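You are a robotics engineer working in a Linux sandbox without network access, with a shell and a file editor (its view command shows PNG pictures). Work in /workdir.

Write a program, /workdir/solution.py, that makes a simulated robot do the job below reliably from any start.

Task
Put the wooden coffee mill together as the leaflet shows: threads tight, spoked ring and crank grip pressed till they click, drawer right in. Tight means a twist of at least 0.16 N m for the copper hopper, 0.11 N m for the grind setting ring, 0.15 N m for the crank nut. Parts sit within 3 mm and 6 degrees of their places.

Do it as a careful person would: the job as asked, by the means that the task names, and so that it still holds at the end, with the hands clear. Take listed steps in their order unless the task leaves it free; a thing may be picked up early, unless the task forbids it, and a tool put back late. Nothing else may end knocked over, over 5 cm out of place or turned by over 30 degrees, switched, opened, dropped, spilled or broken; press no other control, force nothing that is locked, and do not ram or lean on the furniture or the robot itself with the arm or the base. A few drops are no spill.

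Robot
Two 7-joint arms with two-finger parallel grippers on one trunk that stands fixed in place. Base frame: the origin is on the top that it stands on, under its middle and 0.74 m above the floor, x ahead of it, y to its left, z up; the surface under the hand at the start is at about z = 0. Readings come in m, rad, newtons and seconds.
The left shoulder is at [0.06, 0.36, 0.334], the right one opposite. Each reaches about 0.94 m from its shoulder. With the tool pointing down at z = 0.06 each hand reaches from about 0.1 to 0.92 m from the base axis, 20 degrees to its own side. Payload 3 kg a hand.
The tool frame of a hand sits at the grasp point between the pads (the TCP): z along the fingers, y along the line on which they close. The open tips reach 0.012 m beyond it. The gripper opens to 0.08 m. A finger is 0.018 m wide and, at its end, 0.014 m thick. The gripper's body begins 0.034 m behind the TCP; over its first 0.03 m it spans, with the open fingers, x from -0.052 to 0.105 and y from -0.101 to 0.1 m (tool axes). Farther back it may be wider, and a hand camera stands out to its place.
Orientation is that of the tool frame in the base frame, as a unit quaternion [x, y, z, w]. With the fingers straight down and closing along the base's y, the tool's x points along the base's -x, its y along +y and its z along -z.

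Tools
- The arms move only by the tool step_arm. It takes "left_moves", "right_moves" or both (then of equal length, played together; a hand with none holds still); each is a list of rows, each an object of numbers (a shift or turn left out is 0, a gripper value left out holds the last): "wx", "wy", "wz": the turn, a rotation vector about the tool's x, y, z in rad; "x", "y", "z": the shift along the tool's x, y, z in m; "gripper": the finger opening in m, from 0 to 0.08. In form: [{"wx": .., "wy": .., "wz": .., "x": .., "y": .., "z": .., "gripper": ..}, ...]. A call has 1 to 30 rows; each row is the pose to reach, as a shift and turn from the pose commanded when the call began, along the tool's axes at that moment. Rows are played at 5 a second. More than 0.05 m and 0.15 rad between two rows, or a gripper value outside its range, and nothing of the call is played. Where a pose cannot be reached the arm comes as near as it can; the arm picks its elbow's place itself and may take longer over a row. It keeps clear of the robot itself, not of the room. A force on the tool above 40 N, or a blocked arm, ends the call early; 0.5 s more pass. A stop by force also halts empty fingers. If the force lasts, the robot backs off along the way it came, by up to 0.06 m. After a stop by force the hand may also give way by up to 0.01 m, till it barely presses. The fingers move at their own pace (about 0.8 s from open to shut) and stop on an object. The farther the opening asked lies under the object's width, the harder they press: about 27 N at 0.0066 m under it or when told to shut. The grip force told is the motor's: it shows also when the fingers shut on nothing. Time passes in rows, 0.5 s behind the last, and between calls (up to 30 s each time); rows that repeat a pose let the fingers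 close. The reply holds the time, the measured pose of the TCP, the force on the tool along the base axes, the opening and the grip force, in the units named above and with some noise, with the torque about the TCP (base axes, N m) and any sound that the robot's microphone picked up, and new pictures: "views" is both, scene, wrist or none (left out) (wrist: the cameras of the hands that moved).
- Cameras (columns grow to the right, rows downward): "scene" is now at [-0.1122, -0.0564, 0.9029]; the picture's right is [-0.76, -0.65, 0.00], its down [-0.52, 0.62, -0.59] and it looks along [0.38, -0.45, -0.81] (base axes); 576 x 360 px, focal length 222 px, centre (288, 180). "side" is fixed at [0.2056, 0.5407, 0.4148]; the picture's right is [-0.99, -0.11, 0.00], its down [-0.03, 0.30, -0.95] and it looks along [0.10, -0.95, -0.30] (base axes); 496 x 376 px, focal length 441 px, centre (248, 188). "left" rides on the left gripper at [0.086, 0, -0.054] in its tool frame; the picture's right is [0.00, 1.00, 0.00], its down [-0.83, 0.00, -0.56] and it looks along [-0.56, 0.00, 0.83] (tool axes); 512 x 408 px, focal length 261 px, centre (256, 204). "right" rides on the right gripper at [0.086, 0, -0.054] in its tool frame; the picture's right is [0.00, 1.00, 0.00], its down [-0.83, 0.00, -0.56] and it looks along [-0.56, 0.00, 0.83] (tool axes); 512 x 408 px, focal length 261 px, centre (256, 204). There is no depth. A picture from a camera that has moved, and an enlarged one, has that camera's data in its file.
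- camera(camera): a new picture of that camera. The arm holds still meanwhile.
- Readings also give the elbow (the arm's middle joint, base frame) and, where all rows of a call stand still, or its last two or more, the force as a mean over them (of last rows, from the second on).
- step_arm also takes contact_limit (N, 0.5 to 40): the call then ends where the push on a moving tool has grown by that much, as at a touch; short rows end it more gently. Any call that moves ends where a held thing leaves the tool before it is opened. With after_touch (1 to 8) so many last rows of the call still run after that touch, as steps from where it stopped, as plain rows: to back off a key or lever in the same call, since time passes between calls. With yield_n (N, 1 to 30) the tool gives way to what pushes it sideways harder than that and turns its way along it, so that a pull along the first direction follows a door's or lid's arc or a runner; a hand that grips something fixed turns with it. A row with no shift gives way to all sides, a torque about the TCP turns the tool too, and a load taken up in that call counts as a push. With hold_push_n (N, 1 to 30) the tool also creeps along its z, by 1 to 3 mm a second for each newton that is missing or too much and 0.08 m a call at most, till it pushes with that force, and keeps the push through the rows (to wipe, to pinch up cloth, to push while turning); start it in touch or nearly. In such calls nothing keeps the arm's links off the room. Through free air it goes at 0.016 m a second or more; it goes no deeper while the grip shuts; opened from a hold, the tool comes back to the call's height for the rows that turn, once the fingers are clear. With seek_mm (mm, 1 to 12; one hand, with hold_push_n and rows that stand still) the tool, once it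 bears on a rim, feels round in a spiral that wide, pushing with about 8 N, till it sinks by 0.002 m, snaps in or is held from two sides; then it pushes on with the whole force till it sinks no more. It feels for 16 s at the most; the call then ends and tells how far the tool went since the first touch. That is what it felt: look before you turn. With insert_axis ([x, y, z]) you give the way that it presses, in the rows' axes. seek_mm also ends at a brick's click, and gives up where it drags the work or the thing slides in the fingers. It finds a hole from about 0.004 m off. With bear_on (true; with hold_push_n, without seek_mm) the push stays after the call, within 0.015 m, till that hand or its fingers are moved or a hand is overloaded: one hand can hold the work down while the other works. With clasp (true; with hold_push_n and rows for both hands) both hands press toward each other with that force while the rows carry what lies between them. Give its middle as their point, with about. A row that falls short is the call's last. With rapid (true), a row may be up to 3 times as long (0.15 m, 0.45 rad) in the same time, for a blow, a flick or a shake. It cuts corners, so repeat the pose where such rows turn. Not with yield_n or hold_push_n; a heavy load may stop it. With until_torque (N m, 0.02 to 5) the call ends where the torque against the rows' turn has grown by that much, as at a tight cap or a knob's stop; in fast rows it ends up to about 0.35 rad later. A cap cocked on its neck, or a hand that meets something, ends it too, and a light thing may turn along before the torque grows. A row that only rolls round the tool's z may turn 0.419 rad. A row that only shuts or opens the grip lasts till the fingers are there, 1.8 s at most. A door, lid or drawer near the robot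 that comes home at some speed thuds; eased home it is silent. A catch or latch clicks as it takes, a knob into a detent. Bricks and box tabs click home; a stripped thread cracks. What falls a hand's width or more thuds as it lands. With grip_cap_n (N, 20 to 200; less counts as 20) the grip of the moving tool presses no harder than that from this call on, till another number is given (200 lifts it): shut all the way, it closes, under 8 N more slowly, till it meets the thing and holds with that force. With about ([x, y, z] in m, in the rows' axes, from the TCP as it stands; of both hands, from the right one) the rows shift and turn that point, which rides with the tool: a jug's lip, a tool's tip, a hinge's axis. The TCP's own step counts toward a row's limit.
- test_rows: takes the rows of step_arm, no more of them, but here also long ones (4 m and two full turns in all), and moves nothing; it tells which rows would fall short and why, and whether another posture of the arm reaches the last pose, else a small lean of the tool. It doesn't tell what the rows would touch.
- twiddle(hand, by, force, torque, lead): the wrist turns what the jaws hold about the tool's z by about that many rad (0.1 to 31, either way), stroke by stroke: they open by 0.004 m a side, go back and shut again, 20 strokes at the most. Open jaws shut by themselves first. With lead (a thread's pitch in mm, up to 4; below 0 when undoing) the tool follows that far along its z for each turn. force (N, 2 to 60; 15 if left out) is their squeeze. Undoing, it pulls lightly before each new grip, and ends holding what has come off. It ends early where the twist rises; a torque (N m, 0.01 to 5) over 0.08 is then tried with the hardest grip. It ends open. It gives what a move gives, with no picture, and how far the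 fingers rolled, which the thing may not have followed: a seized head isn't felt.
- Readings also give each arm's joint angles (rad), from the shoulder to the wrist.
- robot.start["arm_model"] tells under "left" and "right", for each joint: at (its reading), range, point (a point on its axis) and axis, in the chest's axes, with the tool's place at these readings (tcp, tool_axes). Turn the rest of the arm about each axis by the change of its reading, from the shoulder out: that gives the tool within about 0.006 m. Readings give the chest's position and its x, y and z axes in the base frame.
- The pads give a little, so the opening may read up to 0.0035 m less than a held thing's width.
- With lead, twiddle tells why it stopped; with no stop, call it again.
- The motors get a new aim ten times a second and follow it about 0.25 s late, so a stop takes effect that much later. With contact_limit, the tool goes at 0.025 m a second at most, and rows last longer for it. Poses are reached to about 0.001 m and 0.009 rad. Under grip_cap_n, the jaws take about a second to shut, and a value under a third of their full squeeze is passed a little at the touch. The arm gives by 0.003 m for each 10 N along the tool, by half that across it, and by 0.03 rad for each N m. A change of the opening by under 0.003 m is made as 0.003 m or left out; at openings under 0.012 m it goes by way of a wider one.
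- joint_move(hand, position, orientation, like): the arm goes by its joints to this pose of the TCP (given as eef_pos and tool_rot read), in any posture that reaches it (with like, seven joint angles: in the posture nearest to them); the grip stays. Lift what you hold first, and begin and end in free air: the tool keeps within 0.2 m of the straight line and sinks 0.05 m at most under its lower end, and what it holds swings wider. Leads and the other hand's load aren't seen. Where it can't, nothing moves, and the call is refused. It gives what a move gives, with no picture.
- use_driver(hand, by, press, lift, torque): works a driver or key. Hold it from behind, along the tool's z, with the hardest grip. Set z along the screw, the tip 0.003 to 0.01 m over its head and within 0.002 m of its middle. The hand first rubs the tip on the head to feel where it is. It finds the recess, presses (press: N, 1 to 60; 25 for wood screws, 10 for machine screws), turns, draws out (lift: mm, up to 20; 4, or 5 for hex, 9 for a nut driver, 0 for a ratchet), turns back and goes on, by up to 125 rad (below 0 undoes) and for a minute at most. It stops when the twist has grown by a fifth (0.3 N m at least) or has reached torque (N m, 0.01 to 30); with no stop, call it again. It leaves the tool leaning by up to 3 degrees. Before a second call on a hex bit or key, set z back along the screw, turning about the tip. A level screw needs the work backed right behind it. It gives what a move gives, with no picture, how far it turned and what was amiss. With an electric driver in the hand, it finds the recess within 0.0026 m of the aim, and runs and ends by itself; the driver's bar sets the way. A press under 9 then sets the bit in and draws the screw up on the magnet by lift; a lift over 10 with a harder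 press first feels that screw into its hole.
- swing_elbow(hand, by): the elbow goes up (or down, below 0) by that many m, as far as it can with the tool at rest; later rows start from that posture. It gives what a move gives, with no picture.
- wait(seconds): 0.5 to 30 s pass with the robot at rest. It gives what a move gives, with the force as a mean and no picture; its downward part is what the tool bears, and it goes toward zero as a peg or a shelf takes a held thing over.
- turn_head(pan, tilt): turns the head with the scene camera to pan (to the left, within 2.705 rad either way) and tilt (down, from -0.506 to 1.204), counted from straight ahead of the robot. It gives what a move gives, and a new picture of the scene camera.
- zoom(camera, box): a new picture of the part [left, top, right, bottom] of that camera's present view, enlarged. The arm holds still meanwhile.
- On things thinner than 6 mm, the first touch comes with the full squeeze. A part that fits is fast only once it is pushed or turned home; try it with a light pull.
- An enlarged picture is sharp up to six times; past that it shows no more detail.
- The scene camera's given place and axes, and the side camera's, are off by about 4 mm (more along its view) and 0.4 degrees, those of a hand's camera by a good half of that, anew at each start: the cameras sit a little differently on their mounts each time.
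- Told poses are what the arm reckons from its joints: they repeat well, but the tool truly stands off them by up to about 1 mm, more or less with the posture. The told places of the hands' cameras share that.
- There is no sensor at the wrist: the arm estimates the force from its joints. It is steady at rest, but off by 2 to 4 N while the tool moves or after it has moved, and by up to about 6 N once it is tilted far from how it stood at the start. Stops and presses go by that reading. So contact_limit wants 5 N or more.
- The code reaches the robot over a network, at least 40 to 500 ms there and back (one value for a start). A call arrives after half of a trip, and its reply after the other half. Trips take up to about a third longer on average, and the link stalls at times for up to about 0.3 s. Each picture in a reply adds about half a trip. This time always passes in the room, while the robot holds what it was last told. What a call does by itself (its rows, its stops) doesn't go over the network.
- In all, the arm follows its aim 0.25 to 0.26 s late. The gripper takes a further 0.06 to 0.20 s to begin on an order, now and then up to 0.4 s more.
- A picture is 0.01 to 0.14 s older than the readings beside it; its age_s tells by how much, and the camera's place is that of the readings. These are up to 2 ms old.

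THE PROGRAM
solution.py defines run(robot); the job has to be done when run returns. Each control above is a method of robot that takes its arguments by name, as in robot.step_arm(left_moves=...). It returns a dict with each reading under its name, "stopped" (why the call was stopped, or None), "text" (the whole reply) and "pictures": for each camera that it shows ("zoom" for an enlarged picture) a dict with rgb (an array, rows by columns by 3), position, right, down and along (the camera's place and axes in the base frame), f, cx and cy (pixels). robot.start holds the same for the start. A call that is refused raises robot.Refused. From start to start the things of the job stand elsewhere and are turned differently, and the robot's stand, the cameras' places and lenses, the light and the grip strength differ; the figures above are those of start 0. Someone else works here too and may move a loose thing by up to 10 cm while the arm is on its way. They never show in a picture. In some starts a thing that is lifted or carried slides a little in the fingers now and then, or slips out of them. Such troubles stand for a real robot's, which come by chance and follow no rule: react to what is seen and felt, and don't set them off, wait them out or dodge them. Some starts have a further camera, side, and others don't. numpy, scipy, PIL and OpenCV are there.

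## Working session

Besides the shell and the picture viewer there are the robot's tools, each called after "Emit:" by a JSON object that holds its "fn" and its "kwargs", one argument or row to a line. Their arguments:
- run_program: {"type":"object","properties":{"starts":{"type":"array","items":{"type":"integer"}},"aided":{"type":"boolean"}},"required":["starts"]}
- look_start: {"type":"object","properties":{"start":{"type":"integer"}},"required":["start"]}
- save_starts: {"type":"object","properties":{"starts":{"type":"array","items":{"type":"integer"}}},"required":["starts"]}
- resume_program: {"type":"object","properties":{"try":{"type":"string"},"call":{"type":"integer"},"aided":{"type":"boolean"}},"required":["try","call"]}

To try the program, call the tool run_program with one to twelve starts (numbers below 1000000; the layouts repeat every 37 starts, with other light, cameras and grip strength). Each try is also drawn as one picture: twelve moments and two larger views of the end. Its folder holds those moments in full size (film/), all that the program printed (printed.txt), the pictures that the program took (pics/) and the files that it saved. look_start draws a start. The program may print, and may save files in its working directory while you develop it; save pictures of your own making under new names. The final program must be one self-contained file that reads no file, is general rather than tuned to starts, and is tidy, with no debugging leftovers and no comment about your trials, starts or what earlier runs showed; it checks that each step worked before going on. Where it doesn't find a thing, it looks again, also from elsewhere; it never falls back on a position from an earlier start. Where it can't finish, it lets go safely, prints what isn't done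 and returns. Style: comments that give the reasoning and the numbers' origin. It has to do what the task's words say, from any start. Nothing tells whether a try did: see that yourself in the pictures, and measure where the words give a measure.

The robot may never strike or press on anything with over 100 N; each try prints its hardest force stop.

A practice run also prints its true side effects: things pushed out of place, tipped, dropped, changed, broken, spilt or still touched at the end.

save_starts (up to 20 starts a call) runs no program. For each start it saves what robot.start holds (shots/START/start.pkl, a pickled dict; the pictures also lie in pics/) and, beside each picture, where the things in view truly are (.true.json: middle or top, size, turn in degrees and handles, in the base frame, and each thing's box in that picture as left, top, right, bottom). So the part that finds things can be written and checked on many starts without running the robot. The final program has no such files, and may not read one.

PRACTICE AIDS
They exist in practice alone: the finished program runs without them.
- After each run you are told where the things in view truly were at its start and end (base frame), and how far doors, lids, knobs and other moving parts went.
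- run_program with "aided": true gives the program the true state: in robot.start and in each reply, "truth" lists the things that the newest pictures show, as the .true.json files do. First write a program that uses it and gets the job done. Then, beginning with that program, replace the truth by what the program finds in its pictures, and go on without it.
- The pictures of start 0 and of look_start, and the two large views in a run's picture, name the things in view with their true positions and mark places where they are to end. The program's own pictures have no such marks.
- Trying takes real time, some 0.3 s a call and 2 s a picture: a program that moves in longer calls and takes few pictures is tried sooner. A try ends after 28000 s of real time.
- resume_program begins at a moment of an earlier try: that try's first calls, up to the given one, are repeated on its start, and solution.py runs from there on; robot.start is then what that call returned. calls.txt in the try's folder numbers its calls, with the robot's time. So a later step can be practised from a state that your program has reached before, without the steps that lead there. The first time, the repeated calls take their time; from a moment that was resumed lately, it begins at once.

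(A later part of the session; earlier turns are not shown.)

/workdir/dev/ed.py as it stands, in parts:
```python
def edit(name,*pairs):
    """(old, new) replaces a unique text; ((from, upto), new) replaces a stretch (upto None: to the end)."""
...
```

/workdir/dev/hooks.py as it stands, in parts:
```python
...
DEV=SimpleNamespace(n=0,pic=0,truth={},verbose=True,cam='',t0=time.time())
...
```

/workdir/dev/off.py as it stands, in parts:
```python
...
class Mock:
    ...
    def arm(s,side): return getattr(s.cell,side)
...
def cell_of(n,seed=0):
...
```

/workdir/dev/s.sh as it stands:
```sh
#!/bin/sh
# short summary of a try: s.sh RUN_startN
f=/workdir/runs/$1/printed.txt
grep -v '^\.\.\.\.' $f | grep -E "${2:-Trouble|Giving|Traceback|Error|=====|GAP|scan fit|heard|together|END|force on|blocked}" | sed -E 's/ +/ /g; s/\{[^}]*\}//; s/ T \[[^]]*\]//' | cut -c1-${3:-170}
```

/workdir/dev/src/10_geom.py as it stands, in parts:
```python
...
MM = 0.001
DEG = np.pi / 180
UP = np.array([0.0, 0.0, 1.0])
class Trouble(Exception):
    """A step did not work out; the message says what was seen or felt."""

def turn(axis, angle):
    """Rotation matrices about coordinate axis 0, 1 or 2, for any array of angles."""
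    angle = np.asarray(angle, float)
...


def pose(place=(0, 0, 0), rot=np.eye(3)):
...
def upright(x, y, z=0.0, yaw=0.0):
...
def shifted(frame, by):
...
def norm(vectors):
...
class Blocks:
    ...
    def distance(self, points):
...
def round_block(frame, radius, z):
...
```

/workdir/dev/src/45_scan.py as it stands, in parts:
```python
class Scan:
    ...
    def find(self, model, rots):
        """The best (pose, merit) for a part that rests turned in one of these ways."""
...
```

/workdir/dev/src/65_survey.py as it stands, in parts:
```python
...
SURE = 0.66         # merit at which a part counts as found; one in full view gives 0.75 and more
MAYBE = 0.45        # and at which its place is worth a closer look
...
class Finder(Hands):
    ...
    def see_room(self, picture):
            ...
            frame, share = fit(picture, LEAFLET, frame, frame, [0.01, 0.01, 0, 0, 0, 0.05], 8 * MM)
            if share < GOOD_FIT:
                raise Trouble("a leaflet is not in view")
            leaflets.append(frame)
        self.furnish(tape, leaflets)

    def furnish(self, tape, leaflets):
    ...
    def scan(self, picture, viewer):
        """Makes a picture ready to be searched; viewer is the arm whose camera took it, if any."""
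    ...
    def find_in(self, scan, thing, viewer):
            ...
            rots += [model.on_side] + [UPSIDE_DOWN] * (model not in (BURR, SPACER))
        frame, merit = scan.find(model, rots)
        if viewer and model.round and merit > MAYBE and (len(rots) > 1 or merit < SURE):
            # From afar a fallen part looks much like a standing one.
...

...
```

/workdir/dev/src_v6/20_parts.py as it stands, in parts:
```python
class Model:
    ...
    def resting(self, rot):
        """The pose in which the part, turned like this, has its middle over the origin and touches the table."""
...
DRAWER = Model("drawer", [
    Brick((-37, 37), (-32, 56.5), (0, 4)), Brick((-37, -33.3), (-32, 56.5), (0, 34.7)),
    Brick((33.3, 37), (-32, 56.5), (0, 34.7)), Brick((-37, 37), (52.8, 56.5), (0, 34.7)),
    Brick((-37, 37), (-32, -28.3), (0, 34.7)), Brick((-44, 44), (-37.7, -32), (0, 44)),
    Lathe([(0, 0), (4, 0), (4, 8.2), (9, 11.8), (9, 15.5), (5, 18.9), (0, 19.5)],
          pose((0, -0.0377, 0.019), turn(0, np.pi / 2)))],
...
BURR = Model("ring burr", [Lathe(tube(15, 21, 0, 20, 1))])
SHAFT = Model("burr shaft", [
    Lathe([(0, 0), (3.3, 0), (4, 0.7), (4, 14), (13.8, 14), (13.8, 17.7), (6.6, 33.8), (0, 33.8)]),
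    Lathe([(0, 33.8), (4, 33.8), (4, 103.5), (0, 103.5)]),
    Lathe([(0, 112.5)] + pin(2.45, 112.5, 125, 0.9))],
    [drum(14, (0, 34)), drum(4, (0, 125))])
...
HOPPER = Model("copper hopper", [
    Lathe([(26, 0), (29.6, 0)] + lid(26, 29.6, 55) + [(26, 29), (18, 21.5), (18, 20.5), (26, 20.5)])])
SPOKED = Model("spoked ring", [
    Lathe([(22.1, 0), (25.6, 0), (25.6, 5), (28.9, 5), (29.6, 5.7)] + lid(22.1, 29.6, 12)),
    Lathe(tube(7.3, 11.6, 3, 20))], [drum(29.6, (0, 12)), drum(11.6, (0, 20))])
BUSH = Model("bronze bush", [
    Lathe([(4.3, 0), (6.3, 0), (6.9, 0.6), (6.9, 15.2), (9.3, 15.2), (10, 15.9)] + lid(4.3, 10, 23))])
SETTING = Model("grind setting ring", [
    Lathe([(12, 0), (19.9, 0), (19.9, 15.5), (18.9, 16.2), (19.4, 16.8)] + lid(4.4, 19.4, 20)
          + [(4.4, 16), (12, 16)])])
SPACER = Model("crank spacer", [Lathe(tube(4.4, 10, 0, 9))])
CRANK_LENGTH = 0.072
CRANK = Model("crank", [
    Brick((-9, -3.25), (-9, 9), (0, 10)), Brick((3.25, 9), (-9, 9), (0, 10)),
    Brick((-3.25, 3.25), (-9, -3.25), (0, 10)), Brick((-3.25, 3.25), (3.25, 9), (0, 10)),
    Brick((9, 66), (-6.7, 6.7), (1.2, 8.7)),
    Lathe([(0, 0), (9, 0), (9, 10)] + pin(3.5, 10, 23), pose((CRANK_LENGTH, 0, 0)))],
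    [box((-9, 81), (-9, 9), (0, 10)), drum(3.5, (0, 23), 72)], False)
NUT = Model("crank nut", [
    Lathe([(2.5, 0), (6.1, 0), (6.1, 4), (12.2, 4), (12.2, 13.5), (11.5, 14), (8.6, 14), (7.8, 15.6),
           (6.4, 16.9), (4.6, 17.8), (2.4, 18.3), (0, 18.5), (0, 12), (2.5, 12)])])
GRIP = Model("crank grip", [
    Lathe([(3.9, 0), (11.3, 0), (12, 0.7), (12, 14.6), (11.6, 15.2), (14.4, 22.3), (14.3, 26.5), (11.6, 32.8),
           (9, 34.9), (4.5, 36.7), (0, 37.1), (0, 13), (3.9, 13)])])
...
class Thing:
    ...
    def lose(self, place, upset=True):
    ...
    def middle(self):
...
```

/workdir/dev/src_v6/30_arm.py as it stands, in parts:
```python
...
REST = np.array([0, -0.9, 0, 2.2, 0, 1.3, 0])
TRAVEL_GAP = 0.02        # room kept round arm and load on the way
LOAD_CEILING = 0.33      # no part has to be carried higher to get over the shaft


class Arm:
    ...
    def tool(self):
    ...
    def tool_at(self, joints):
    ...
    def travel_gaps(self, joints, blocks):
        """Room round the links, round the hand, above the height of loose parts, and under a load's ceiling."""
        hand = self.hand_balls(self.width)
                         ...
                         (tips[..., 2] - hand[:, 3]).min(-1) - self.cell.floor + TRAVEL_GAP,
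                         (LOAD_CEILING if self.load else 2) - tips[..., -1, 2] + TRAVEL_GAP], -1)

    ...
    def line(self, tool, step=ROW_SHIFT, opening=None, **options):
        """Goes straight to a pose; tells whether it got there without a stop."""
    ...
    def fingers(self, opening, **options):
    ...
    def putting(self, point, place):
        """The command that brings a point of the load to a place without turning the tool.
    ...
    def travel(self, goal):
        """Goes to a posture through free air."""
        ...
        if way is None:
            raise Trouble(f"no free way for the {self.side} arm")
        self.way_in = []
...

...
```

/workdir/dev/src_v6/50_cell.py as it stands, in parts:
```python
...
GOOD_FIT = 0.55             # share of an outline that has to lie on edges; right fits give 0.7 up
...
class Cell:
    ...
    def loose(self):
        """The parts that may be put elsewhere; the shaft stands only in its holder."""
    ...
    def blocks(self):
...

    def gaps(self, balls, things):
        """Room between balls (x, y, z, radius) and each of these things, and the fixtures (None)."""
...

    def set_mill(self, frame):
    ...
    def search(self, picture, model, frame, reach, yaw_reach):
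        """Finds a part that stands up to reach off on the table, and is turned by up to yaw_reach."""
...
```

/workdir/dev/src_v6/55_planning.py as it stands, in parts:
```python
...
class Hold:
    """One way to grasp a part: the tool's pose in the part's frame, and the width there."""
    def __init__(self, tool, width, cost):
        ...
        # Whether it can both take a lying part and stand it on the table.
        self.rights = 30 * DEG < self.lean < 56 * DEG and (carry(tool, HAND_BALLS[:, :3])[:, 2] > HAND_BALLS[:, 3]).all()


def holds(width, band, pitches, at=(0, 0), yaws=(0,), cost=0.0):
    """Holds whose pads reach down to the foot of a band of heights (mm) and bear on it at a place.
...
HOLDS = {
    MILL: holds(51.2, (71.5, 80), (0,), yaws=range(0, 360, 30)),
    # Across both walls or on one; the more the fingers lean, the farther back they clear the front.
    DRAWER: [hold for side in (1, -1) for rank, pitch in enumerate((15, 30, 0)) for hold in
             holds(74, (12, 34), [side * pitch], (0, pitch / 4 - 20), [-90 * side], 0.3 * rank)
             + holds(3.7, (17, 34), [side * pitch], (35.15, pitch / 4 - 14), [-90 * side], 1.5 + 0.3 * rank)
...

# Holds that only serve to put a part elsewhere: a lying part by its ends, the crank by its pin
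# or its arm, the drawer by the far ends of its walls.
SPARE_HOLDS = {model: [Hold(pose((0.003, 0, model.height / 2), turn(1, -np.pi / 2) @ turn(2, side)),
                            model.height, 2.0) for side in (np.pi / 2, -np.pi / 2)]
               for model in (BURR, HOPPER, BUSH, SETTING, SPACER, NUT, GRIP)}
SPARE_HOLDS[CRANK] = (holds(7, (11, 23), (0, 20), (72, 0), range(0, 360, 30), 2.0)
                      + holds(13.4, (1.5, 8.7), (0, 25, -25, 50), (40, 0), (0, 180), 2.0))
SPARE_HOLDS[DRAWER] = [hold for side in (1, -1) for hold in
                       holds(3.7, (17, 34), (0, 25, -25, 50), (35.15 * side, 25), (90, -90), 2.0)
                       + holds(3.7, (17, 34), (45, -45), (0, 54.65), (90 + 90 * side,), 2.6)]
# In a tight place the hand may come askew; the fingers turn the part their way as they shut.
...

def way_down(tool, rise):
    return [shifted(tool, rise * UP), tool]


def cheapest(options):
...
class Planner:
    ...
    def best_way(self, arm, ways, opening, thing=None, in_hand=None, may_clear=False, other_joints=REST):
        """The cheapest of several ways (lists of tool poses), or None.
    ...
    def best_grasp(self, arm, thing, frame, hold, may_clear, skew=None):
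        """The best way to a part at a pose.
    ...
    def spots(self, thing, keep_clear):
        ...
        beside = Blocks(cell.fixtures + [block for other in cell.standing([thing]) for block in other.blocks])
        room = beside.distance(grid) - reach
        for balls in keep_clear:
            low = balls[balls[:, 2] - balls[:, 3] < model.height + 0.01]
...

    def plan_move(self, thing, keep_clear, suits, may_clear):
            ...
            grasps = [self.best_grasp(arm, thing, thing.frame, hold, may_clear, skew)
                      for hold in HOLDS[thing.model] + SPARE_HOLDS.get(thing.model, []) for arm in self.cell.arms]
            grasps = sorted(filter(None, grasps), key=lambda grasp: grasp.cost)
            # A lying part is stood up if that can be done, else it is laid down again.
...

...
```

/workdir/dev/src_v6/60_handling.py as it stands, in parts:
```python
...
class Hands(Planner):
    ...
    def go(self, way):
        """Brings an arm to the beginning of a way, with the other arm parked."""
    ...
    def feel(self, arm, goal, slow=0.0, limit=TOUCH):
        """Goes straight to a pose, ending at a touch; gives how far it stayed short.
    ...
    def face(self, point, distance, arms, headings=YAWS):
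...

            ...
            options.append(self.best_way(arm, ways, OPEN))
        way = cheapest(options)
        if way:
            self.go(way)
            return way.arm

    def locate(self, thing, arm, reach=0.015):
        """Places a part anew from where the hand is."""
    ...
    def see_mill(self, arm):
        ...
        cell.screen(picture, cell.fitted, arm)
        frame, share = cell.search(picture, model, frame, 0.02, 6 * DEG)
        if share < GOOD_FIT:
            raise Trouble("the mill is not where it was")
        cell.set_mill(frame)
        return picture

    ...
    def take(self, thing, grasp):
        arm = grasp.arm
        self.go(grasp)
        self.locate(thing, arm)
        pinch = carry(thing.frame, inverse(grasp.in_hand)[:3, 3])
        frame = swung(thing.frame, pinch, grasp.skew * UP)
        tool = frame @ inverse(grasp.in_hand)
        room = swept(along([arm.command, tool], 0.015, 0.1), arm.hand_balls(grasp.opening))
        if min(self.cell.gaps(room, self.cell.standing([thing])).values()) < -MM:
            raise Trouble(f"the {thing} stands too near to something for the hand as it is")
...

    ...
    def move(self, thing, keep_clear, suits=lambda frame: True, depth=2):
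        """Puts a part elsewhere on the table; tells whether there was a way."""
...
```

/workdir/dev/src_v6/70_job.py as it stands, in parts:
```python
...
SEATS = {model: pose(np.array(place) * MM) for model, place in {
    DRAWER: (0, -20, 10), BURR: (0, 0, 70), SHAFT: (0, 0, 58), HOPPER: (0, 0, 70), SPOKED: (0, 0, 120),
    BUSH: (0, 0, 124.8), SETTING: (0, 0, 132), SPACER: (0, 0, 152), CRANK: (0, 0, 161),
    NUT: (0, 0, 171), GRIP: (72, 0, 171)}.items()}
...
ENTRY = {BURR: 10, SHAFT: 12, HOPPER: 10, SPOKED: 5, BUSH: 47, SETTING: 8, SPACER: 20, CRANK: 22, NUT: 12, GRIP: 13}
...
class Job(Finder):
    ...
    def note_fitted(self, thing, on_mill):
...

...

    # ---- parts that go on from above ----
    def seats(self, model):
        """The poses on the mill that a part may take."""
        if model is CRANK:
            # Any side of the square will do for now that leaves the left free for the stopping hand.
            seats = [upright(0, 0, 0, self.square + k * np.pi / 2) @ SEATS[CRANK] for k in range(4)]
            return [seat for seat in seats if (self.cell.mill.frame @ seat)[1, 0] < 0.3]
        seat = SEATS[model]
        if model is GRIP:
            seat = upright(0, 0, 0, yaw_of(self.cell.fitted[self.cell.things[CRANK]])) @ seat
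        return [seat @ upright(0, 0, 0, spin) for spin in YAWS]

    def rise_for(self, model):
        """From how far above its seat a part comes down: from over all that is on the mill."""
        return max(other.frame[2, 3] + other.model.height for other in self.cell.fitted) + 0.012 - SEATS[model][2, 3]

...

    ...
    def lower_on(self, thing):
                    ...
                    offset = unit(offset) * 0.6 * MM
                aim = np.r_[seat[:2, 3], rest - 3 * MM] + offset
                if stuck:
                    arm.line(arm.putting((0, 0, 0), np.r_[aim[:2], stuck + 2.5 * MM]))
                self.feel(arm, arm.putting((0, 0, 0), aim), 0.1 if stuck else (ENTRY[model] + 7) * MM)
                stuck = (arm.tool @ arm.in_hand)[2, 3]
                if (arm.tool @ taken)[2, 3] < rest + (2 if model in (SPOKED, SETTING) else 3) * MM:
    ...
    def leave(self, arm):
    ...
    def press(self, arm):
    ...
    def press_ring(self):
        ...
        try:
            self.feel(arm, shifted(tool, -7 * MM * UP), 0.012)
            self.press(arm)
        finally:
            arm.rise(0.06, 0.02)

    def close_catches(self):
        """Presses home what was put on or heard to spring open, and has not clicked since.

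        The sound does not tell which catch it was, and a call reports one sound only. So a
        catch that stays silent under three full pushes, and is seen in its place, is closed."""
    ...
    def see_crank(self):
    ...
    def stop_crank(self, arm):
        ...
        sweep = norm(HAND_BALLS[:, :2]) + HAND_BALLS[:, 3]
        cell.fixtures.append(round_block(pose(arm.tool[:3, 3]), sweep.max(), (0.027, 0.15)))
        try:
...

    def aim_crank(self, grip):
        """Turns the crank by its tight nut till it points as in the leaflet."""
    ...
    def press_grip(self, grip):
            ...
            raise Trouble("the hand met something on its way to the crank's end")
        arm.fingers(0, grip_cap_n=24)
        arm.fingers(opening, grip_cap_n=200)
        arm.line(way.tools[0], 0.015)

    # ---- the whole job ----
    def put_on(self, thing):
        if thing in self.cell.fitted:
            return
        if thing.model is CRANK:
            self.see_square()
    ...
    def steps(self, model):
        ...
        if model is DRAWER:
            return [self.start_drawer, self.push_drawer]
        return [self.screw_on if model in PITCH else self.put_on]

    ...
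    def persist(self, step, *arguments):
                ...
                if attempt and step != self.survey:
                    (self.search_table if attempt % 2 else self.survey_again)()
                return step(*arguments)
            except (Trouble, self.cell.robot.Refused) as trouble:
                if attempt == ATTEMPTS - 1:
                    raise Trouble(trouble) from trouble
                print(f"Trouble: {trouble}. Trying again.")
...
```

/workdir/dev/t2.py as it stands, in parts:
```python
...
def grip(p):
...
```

View /workdir/dev/o.png

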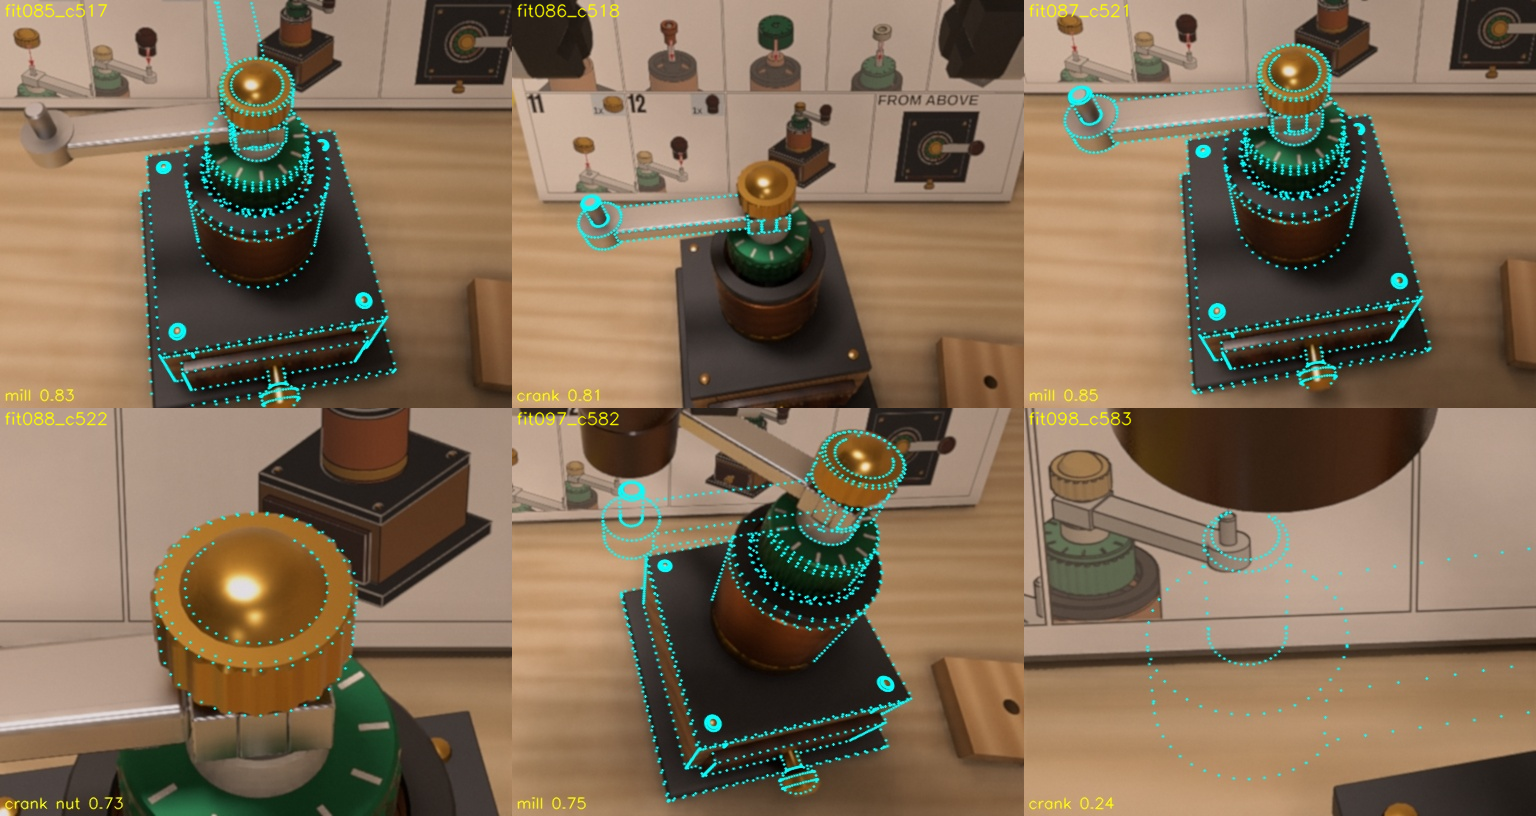

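```bash
cd /workdir; for d in runs/04[123]_start*; do [ -s $d/printed.txt ] || continue; awk -v d=$d '/===== screw_on copper/{f=1} /===== put_on spoked/{f=0} f&&/fit.* mill at/{match($0,/yaw [-0-9.]+/); y=y" "substr($0,RSTART+4,RLENGTH-4)} f&&/torque/{n++} END{if(y)print d,y,n}' $d/printed.txt; done; sh dev/s.sh 043_start19 . 200 | sed -n '/===== screw_on copper/,/GAP copper/p'; grep -h "landed" runs/04[123]_start*/printed.txt | sed 's/^\[[0-9]*\] *//' | awk '{n=$2" "$3; gsub(/[][]/,""); z[n]=z[n]" "$NF} END{for(k in z)print k,z[k]}'; sh dev/s.sh 043_start20 . 200 | grep -B6 -A3 "mill is not where" | head -60
```

```text
runs/042_start0  -97.9 -101.4 -101.4 -101.3 -101.3 -101.4 -101.4 -101.5 -101.5 -101.3 -101.3 -101.4 -101.4 -101.3 -100.3 -101.2 -101.4 -101.5 12
runs/042_start13  -54.0 -60.2 -60.1 -60.1 -60.3 -60.3 -60.3 -60.3 -60.3 -59.7 -60.3 -60.2 -59.9 -59.8 -60.4 -60.4 -60.2 -60.2 -60.4 -60.4 -60.2 -60.3 -60.3 -60.3 -60.4 -60.3 -60.2 13
runs/042_start20  -70.4 -75.7 -75.3 -75.8 -75.8 -75.8 -75.9 -75.9 -75.7 -75.6 -75.6 -75.8 -75.7 -76.5 -76.5 -76.5 9
runs/042_start22  -176.3 178.8 178.6 178.9 178.9 178.8 178.7 178.5 178.8 178.7 178.6 178.5 178.7 178.1 179.0 178.8 178.7 178.6 10
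runs/042_start30  -63.2 -69.9 -70.2 -70.3 -70.2 -70.3 -70.3 -70.3 -70.2 -70.3 -70.4 -70.2 -70.0 -70.3 -70.4 -70.4 -70.5 -70.5 -70.8 -70.4 -70.9 -70.7 -70.4 8
runs/042_start31  -90.0 -91.3 -91.1 -91.4 -91.3 -91.1 -91.2 -91.1 -91.3 -91.4 -91.4 -91.2 -91.3 -91.5 -91.3 -91.6 -91.3 -91.2 -91.4 -91.2 11
runs/042_start7  -99.9 -104.0 -103.9 -103.8 -103.8 -104.1 -104.0 -103.9 -104.0 -104.1 -103.9 -104.0 -104.1 -104.0 -104.1 -103.8 -104.0 -103.9 -104.0 -103.5 -103.9 -103.7 -103.9 -104.0 -103.6 -104.1 -104.1 17
runs/043_start18  -87.9 -89.5 9
runs/043_start19  -89.3 -95.5 7
runs/043_start20  -72.1 -79.1 2
runs/043_start26  -72.8 -80.4 2
[151] ===== screw_on copper hopper t 490 real 1048
[151] plan copper hopper left cost 2.1+1.1 w59 pitch 40 skew 0 in way [] uses [('l', 1.1), ('r', 1.4)] 4.9s
[158] fit028 copper hopper at [302.63 99.66 -0.02] yaw 0.0 tilt 0.0 share 0.90 ERR [-0.4 -0.3] along -0.5 side l
[166] fit029 in hand moved [-0.74 0.02 -0.99] [ 0.02 -1.09 0.03] [0.89, 0.88, 0.88, 0.81]
[167] fit030 mill at [ 399.77 -125.59 0.17] yaw -89.3 tilt 0.0 share 0.86 ERR [-0.2 -0.6] along 0.1 side l
[170] landed copper hopper [-0.1 0.29 74.83]
[171] step_arm l  [ 400.9 -127.3 121. ] F [0.0, -0.1, 0.1] w 57.9 | stopped in row 11 (left hand): the torque grew by the amount asked; the commanded pose is now the measured one
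[181] step_arm l  [ 400.5 -127.3 116.4] F [-1.1, 0.6, -0.4] w 58.5 | stopped in row 14 (left hand): the torque grew by the amount asked; the commanded pose is now the measured one
[191] step_arm l  [ 399.4 -127.2 115.4] F [-0.1, 2.0, -2.4] w 58.8 | stopped in row 20 (left hand): the torque grew by the amount asked; the commanded pose is now the measured one
[199] step_arm l  [ 399.8 -126.7 114.1] F [-0.5, 2.1, -0.9] w 58.8 | stopped in row 20 (left hand): the torque grew by the amount asked; the commanded pose is now the measured one
[211] step_arm l  [ 400.5 -126.8 113.2] F [-0.8, 0.6, -1.4] w 58.2 | stopped in row 15 (left hand): the torque grew by the amount asked; the commanded pose is now the measured one
[217] step_arm l  [ 402.4 -126.4 113.5] F [-1.3, 1.0, -0.4] w 57.9 | stopped in row 4 (left hand): the torque grew by the amount asked; the commanded pose is now the measured one
[218] step_arm l  [ 402.2 -126.5 113.5] F [-1.1, 0.0, 0.3] w 57.9 | stopped in row 3 (left hand): the torque grew by the amount asked; the commanded pose is now the measured one
[224] fit031 mill at [ 399.97 -125.99 0.16] yaw -95.5 tilt 0.0 share 0.62 ERR [-1. 0.] along -1.0 side l
[225] fit032 copper hopper at [ 400.14 -126. 70.47] yaw 124.5 tilt 0.0 share 0.89 ERR [-0.9 0. ] along -0.9 side l
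[225] GAP copper hopper 0.3
crank [  161.32 161.37 162.09 162.01 162.08 162.25 161.74 161.29 161.06
copper hopper  74.26 73.66 75.2 74.67 74.35 74.54 74.91 75.19 74.83 75.15 75.39
burr shaft  58.98 58.78 58.26 58.92 59. 58.53 58.91 58.14 57.4 57.87 58.16
ring burr  70.17 70.13 70.43 70.08 70.26 70.3 70.4 70.37 70.88 70.68 70.19
grind setting  136.56 136.69 137.02 136.82 136.69 137.16 136.92 137.08 137.07 137.18 136.84
crank nut  176.41 176.59 176.89 176.49 176.94 176.6 176.43 176.44 176.61
spoked ring  120.74 121.46 121.84 120.88 122.48 121.51 121.16 121.09 124.15 121.87 121.74
crank grip  171.42 171.49 171.66 171.43 172.44 171.24 170.11
bronze bush  125.29 125.85 125.51 125.36 125.33 125.77 126.02 125.2 124.54 125.03 125.51
crank spacer  152.22 152.43 152.41 152.66 152.75 151.98 152.3 152.16 152.01 151.6
[53] fit010 mill at [ 402.66 -215.58 -0.12] yaw -5.4 tilt 0.0 share 0.92 ERR [-0.3 0.4] along -0.4 side l
[56] fit011 mill at [ 402.86 -216.01 -0.19] yaw -5.3 tilt 0.0 share 0.92 ERR [-0.1 -0. ] along 0.1 side l
[56] SURVEY tape 0.066 head error [-3.78 -1.57 -0. ] body [ 403. -216.] y-5 t0; holder [ 360. -397.] y-99 t0; drawer [ 230. -491.] y-15 t0; burr [ 79. -139.] y0 t0; shaft [ 365. -363.] y-99 t1; hopper
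[56] ===== start_drawer drawer t 160 real 696
[60] fit012 mill body at [ 403. -216.02 -0.38] yaw -5.2 tilt 0.0 share 0.94 ERR [-0. -0.] along -0.0 side l
[68] fit013 mill at [ 402.34 -215.11 0.2 ] yaw -63.3 tilt 0.0 share 0.53 ERR [ 0.3 -0.1] along -0.2 side l
Trouble: the mill is not where it was. Trying again.
[70] plan drawer None uses [('l', 4.1), ('l', 4.2), ('l', 5.9)] 5.7s
[70] move drawer right cost 4.0+1.0 w4 pitch 45 skew 0 in way [] [ 0.23 -0.49] -> [0.1 0.1] 3.9s
[78] fit014 drawer at [ 229.93 -490.4 -0.01] yaw -14.7 tilt 0.0 share 0.82 ERR [0.9 0.4] along -0.7 side r
--
[98] fit021 copper hopper at [ 240.52 -200.12 -0.24] yaw 0.0 tilt 0.0 share 0.81 ERR [0.5 0.9] along -1.0 side r
[106] fit022 in hand moved [ 0.3 -0.06 0.15] [-0.03 -0.38 -0.06] [0.84, 0.73, 0.81, 0.73]
[108] step_arm r  [ 436.6 -557. 47.2] F [1.2, -1.5, 0.5] w 57.7 | stopped in row 12 (right hand): touch
[113] fit023 copper hopper at [ 435.49 -558.28 -0.06] yaw 0.0 tilt 0.0 share 0.82 ERR [0.5 0.7] along -0.8 side r
[113] plan drawer left cost 3.0+1.7 w74 pitch 15 skew 0 in way [] uses [('l', 1.7), ('l', 2.8)] 2.1s
[119] fit024 mill at [ 402.19 -214.4 -0.16] yaw -63.4 tilt 0.0 share 0.53 ERR [0.2 0.6] along 0.4 side l
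Trouble: the mill is not where it was. Trying again.
[137] fit025 mill at [ 403.67 -215.55 -0.68] yaw -65.4 tilt 0.1 share 0.59 ERR [ 1.7 -0.5] along 1.8 side s
[137] fit026 mill at [ 403.48 -215.58 -0.74] yaw -58.8 tilt 0.1 share 0.92 ERR [ 1.5 -0.5] along 1.6 side s
[137] scan fit027 None holde 0.91 drawe 0.46 shaft 0.87 hoppe 0.86 ring 0.79 crank 0.81 burr 0.75 ring 0.87 grip 0.84 t84 nut 0.92 bush 0.85 space 0.80 | missing ['drawer', 'crank grip', 'bronze bush'
```

```bash
cd /workdir; grep -h "torque grew" runs/043_start19/printed.txt runs/042_start7/printed.txt runs/042_start13/printed.txt runs/043_start26/printed.txt | sed 's/step_arm.*F/F/' | cut -c1-100; cat > dev/t19.py <<'E'
from off import *
for n in map(int,sys.argv[1:]):
    c,j=cell_of(n); out=[]; t0=time.time()
    grown=[round_block(c.mill.frame,0.074,(0,0.07)),round_block(c.mill.frame,0.03,(0,0.185))]
    for th in c.loose():
        if th.model is not DRAWER and norm((th.middle-c.mill.middle)[:2])<.2:
            c.fixtures+=grown
            free=any(j.best_grasp(a,th,th.frame,h,True) for h in HOLDS[th.model]+SPARE_HOLDS.get(th.model,[]) for a in c.arms)
            del c.fixtures[-2:]
            if not free: out.append((str(th),th.middle[:2].round(3),bool(th.lies),any(j.best_grasp(a,th,th.frame,h,True) for h in HOLDS[th.model]+SPARE_HOLDS.get(th.model,[]) for a in c.arms)))
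    print(n,c.mill.middle[:2],out,'%.0fs'%(time.time()-t0),flush=True)
E
cd dev; (python3 t19.py $(seq 0 18) > f0.txt 2>&1 &  python3 t19.py $(seq 19 36) > f1.txt 2>&1; wait); cat f0.txt f1.txt
```

```text
[171] F [0.0, -0.1, 0.1] T [-0.17, 0.23, -0.02] w 57.9 | stopped in row 11 (left hand): the torque g
[181] F [-1.1, 0.6, -0.4] T [-0.02, 0.03, -0.13] w 58.5 | stopped in row 14 (left hand): the torque 
[191] F [-0.1, 2.0, -2.4] T [0.16, -0.03, 0.01] w 58.8 | stopped in row 20 (left hand): the torque g
[199] F [-0.5, 2.1, -0.9] T [0.03, 0.01, 0.19] w 58.8 | stopped in row 20 (left hand): the torque gr
[211] F [-0.8, 0.6, -1.4] T [0.13, -0.17, 0.12] w 58.2 | stopped in row 15 (left hand): the torque g
[217] F [-1.3, 1.0, -0.4] T [-0.17, -0.02, -0.59] w 57.9 | stopped in row 4 (left hand): the torque 
[218] F [-1.1, 0.0, 0.3] T [-0.08, 0.15, -0.54] w 57.9 | stopped in row 3 (left hand): the torque gr
[264] F [-2.7, -1.5, -6.3] T [-0.05, -0.28, 0.39] w 58.6 | stopped in row 17 (right hand): the torqu
[269] F [-2.2, -3.9, -1.6] T [0.06, -0.06, 0.14] w 58.6 | stopped in row 20 (right hand): the torque
[274] F [-2.5, -1.7, -1.1] T [-0.02, -0.16, 0.14] w 58.7 | stopped in row 10 (right hand): the torqu
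[275] F [-5.4, -3.2, 0.0] T [0.16, -0.29, 0.48] w 58.7 | stopped in row 11 (right hand): the torque 
[281] F [-3.1, -2.2, -2.0] T [0.15, -0.23, 0.21] w 58.8 | stopped in row 10 (right hand): the torque
[291] F [-1.1, -1.7, -1.8] T [-0.16, -0.01, 0.18] w 58.6 | stopped in row 13 (right hand): the torqu
[309] F [-3.9, -4.0, 0.2] T [0.3, -0.09, 0.35] w 58.0 | stopped in row 14 (right hand): the torque g
[315] F [-2.2, -0.2, 0.6] T [0.12, 0.37, -0.04] w 57.8 | stopped in row 4 (right hand): the torque g
[316] F [-0.4, 0.4, -2.3] T [-0.09, -0.01, -0.12] w 57.8 | stopped in row 5 (right hand): the torque
[246] F [-2.1, -0.4, 1.3] T [-0.1, 0.07, -0.18] w 58.7 | stopped in row 11 (right hand): the torque 
[280] F [-1.6, -4.8, 1.3] T [0.32, 0.36, -0.34] w 57.8 | stopped in row 4 (right hand): the torque g
[281] F [-1.9, -2.5, 1.4] T [0.25, 0.15, -0.17] w 57.8 | stopped in row 5 (right hand): the torque g
[362] F [-2.8, 1.1, -0.3] T [-0.38, -0.13, 0.18] w 58.1 | stopped in row 3 (right hand): the torque 
[363] F [-1.4, 2.0, -1.9] T [-0.24, -0.07, 0.19] w 57.8 | stopped in row 7 (right hand): the torque 
0 [ 0.43 -0.31] [] 1s
1 [ 0.41 -0.11] [] 2s
2 [ 0.43 -0.32] [] 1s
3 [ 0.42 -0.13] [] 1s
4 [ 0.41 -0.12] [] 0s
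5 [ 0.43 -0.42] [] 1s
6 [ 0.41 -0.17] [] 1s
7 [ 0.38 -0.12] [] 1s
8 [ 0.42 -0.12] [] 1s
9 [ 0.42 -0.13] [] 2s
10 [ 0.41 -0.17] [] 2s
11 [ 0.43 -0.32] [] 2s
12 [ 0.43 -0.22] [] 1s
13 [ 0.43 -0.42] [] 2s
14 [ 0.42 -0.13] [] 1s
15 [ 0.43 -0.13] [] 1s
16 [ 0.44 -0.12] [] 1s
17 [ 0.39 -0.21] [] 1s
18 [ 0.44 -0.22] [] 1s
19 [ 0.4  -0.12] [('crank spacer', array([ 0.5 , -0.18]), False, True)] 2s
20 [ 0.4  -0.22] [] 1s
21 [ 0.39 -0.1 ] [] 3s
22 [ 0.43 -0.11] [] 1s
23 [ 0.42 -0.18] [] 0s
24 [ 0.41 -0.13] [] 2s
25 [ 0.4 -0.1] [] 0s
26 [ 0.35 -0.11] [] 1s
27 [ 0.42 -0.13] [] 1s
28 [ 0.39 -0.12] [] 1s
29 [ 0.43 -0.32] [] 1s
30 [ 0.42 -0.1 ] [] 0s
31 [ 0.41 -0.13] [] 2s
32 [ 0.41 -0.22] [] 2s
33 [ 0.42 -0.23] [] 1s
34 [ 0.41 -0.12] [] 1s
35 [ 0.42 -0.17] [] 2s
36 [ 0.36 -0.13] [] 1s
```

```bash
cd /workdir; python3 - <<'E'
import sys; sys.path.insert(0,'dev'); from ed import edit
edit('10_geom.py',
('''def turn(axis, angle):''','''class NoWay(Trouble):
    """No free way leads to a posture; the arm has not moved."""


def turn(axis, angle):'''))
edit('30_arm.py',
("LOAD_CEILING = 0.33      # no part has to be carried higher to get over the shaft\n",
 "LOAD_CEILING = 0.33      # no part has to be carried higher to get over the shaft\n"
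 "HAND_CEILING = 0.75      # an empty hand stays under the robot's head, and before its post\n"),
('''        """Room round the links, round the hand, above the height of loose parts, and under a load's ceiling."""''',
 '''        """Room round the links and round the hand, and within the space that a travelling hand keeps to."""'''),
('''                         (LOAD_CEILING if self.load else 2) - tips[..., -1, 2] + TRAVEL_GAP], -1)''',
 '''                         (LOAD_CEILING if self.load else HAND_CEILING) - tips[..., -1, 2] + TRAVEL_GAP,
                         tips[..., -1, 0] + 0.05], -1)'''),
('raise Trouble(f"no free way for the {self.side} arm")','raise NoWay(f"no free way for the {self.side} arm")'))
edit('55_planning.py',
("30 * DEG < self.lean < 56 * DEG and (carry","30 * DEG < self.lean < 61 * DEG and (carry"),
("""# Holds that only serve to put a part elsewhere: a lying part by its ends, the crank by its pin
# or its arm, the drawer by the far ends of its walls.""","""# Holds that only serve to put a part elsewhere: a lying part by its ends, the crank by its pin
# or its arm (the last of these when it lies on its flank), the drawer by the far ends of its walls."""),
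("""                      + holds(13.4, (1.5, 8.7), (0, 25, -25, 50), (40, 0), (0, 180), 2.0))""",
"""                      + holds(13.4, (1.5, 8.7), (0, 25, -25, 50), (40, 0), (0, 180), 2.0)
                      + holds(7, (11, 23), (PP60,), (72, 0), (90, 270), 2.3)
                      + [Hold(pose((CRANK_LENGTH / 2, 0, 0.005), turn(0, side) @ turn(2, spin)), 7.5 * MM, 2.0)
                         for side in (np.pi / 2, -np.pi / 2) for spin in (0, np.pi)])""".replace('PP60','60')),
("""def way_down(tool, rise):""","""def all_holds(model):
    return HOLDS[model] + SPARE_HOLDS.get(model, [])


def way_down(tool, rise):"""),
("for hold in HOLDS[thing.model] + SPARE_HOLDS.get(thing.model, []) for arm","for hold in all_holds(thing.model) for arm"),
("""        room = beside.distance(grid) - reach
""","""        # Not under the crank either, which a hand would brush.
        room = np.minimum(beside.distance(grid), beside.distance(grid + 0.155 * UP) + 0.01) - reach
"""))
edit('60_handling.py',
("""        way = cheapest(options)
        if way:
            self.go(way)
            return way.arm

    def locate""","""        for way in sorted(filter(None, options), key=lambda option: option.cost):
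            with contextlib.suppress(NoWay):
                self.go(way)
                return way.arm
        return None

    def locate"""),
("""        frame, share = cell.search(picture, model, frame, 0.02, 6 * DEG)
        if share < GOOD_FIT:
            raise Trouble("the mill is not where it was")
        cell.set_mill(frame)
""","""        seen, share = cell.search(picture, model, frame, 0.02, 6 * DEG)
        if share < 0.75:        # it turns along as the hopper gets tight
            seen, share = max((seen, share), cell.search(picture, model, frame, 0.03, 35 * DEG), key=lambda found: found[1])
        if share < GOOD_FIT:
            raise Trouble("the mill is not where it was")
        cell.set_mill(seen)
"""),
("""        arm = grasp.arm
        self.go(grasp)
        self.locate(thing, arm)
""","""        arm = grasp.arm
        try:
            self.go(grasp)
        except NoWay:
            thing.failures.append((arm, grasp.hold))
            raise
        self.locate(thing, arm)
"""),
("for hold in HOLDS[thing.model]\n                             if grasp is None","for hold in all_holds(thing.model)\n                             if grasp is None"))
edit('65_survey.py',
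("""        frame, merit = scan.find(model, rots)
        if viewer and model.round and merit > MAYBE and (len(rots) > 1 or merit < SURE):""",
"""        if model is CRANK and thing.upset:
            rots += [turn(0, np.pi / 2), turn(0, -np.pi / 2)]
        frame, merit = scan.find(model, rots)
        if viewer and merit > MAYBE and (len(rots) > 1 or model.round and merit < SURE):"""))
edit('70_job.py',
("""    # ---- parts that go on from above ----
""","""    # ---- parts that go on from above ----
    def make_room(self):
        \"\"\"Takes parts out of tight places beside the mill while that is still low.

        It grows, and it may turn as the hopper gets tight; 74 mm is half of its body's diagonal.\"\"\"
        cell = self.cell
        grown = [round_block(cell.mill.frame, 0.074, (0, 0.07)), round_block(cell.mill.frame, 0.03, (0, 0.19))]
        for thing in [thing for thing in cell.loose() if norm(thing.middle - cell.mill.middle) < 0.2]:
            with cell.avoiding(grown):
                free = any(self.best_grasp(arm, thing, thing.frame, hold, True)
                           for hold in all_holds(thing.model) for arm in cell.arms)
            if not free:
                self.move(thing, [])

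"""),
("""        if share < GOOD_FIT:
            return seat
        seat = shifted""","""        if share < GOOD_FIT:
            if model is GRIP:       # the crank turns at the lightest touch
                raise Trouble("the crank's pin is not where it was")
            return seat
        seat = shifted"""),
("""                aim = np.r_[seat[:2, 3], rest - 3 * MM] + offset
""","""                aim = np.r_[seat[:2, 3], rest - 4.5 * MM] + offset
"""),
("""                self.feel(arm, arm.putting((0, 0, 0), aim), 0.1 if stuck else (ENTRY[model] + 7) * MM)
""","""                if self.feel(arm, arm.putting((0, 0, 0), aim), 0.1 if stuck else (ENTRY[model] + 8.5) * MM) < 0.8 * MM:
                    raise Trouble(f"the {thing} met nothing where its seat should be")
"""),
("""            self.feel(arm, shifted(tool, -7 * MM * UP), 0.012)
            self.press(arm)
""","""            if self.feel(arm, shifted(tool, -7 * MM * UP), 0.012) > 8 * MM:
                raise Trouble("the fingers met something above the spoked ring")
            self.press(arm)
"""),
(("        cell.fixtures.append(round_block(pose(arm.tool","    def aim_crank"),
"""        with cell.avoiding([round_block(pose(arm.tool[:3, 3]), sweep.max(), (0.027, 0.15))]):
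            way = self.best_way(helper, ways, 0, other_joints=arm.joints)
            if way is None:
                raise Trouble("the other hand does not reach the crank")
            helper.fingers(0)
            helper.travel(way.posture)
        helper.way_in = way.tools
        self.feel(helper, way.tools[1])

"""),
("""        arm.fingers(0, grip_cap_n=24)
        arm.fingers(opening, grip_cap_n=200)
        arm.line(way.tools[0], 0.015)
""","""        arm.fingers(0, grip_cap_n=24)
        squeezed = arm.width
        arm.fingers(opening, grip_cap_n=200)
        arm.line(way.tools[0], 0.015)
        if squeezed < CRANK.height + 5 * MM:
            del cell.fitted[grip]
            grip.lose(grip.middle)
            raise Trouble("the crank grip is not on its pin")
"""),
("""            self.press(arm)
        self.leave(arm)

    def steps""","""            self.press(arm)
        self.leave(arm)

    def put_on_grip(self, grip):
        self.put_on(grip)
        self.press_grip(grip)

    def steps"""),
("""            return [self.start_drawer, self.push_drawer]
""","""            return [self.start_drawer, self.push_drawer, lambda _: self.make_room()]
        if model is GRIP:
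            return [self.put_on_grip]
"""),
("""                    (self.search_table if attempt % 2 else self.survey_again)()
""","""                    (self.search_table if attempt % 2 else self.survey_again)()
                    if self.cell.things[NUT] in self.cell.fitted:
                        with contextlib.suppress(Trouble):
                            self.see_crank()
"""))
edit('50_cell.py',
("""    def gaps(self, balls, things):""","""    @contextlib.contextmanager
    def avoiding(self, blocks):
        \"\"\"Counts further blocks as fixtures for a while.\"\"\"
        fixtures, self.fixtures = self.fixtures, self.fixtures + blocks
        try:
            yield
        finally:
            self.fixtures = fixtures

    def gaps(self, balls, things):"""))
E
grep -n "def hand_rot" -A8 dev/src/10_geom.py
cat > dev/t20.py <<'E'
from feas import *
print([(round(h.lean/DEG),h.rights) for h in SPARE_HOLDS[CRANK][-6:]])
c,j=cell_of(26); print('rest tcp',c.right.tool_at(REST)[:3,3])
rng=np.random.default_rng(int(sys.argv[1]))
for k in range(int(sys.argv[2])):
    c,j=cell_of(26); j.square=0.1
    for m in (DRAWER,BURR,SHAFT,HOPPER,SPOKED,BUSH,SETTING,SPACER): j.note_fitted(c.things[m],SEATS[m])
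    cr=c.things[CRANK]; cr.frame=None
    while True:
        p=np.array([.099,.047,.01]) if k==0 else np.array([rng.uniform(.08,.5),rng.uniform(-.45,.15),.01])
        if c.blocks().distance(p[None])[0]>.07: break
    yaw=170 if k==0 else rng.uniform(0,360)
    cr.frame=upright(*p[:2],0,yaw*DEG)@CRANK.resting(turn(0,rng.choice((1,-1))*np.pi/2)); t0=time.time(); DEV.n=0
    try: j.put_on(cr); print('OK',p,round(yaw),DEV.n,'calls %.0fs'%(time.time()-t0),flush=True)
    except Trouble as e: print('FAIL',p,round(yaw),e,flush=True)
E
cd dev; (timeout 400 python3 t20.py 1 5 > f0.txt 2>&1 & timeout 400 python3 t20.py 2 5 > f1.txt 2>&1; wait); cat f0.txt f1.txt | cut -c1-170
```

```text
96:def hand_rot(yaw, pitch=0.0):
97-    """Fingers down with the camera on the robot's side at yaw 0; pitch lifts the camera."""
98-    return turn(2, yaw) @ turn(1, pitch) @ np.diag([-1.0, 1.0, -1.0])
99-
100-
101-def between(start, end, step, step_angle):
102-    """Evenly spaced poses on the straight way from start (left out) to end."""
103-    shift = end[:3, 3] - start[:3, 3]
104-    spin = rotvec_of(end[:3, :3] @ start[:3, :3].T)
```

```bash
cd /workdir/dev; cat f0.txt f1.txt; timeout 60 python3 -u -X faulthandler -c "
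import faulthandler,sys; faulthandler.dump_traceback_later(25,exit=True); sys.argv=['t20.py','1','1']; exec(open('t20.py').read())" 2>&1 | cut -c1-200
```

```text
[(60, np.True_), (60, np.True_), (90, np.False_), (90, np.False_), (90, np.False_), (90, np.False_)]
rest tcp [ 0.39 -0.36  0.65]
Timeout (0:00:25)!
Thread 0x00007fed75ac9780 (most recent call first):
  File "/workdir/dev/src/10_geom.py", line 54 in inverse
  File "/workdir/dev/src/10_geom.py", line 127 in __init__
  File "__init__", line ??? in __init__
  <invalid frame>
```

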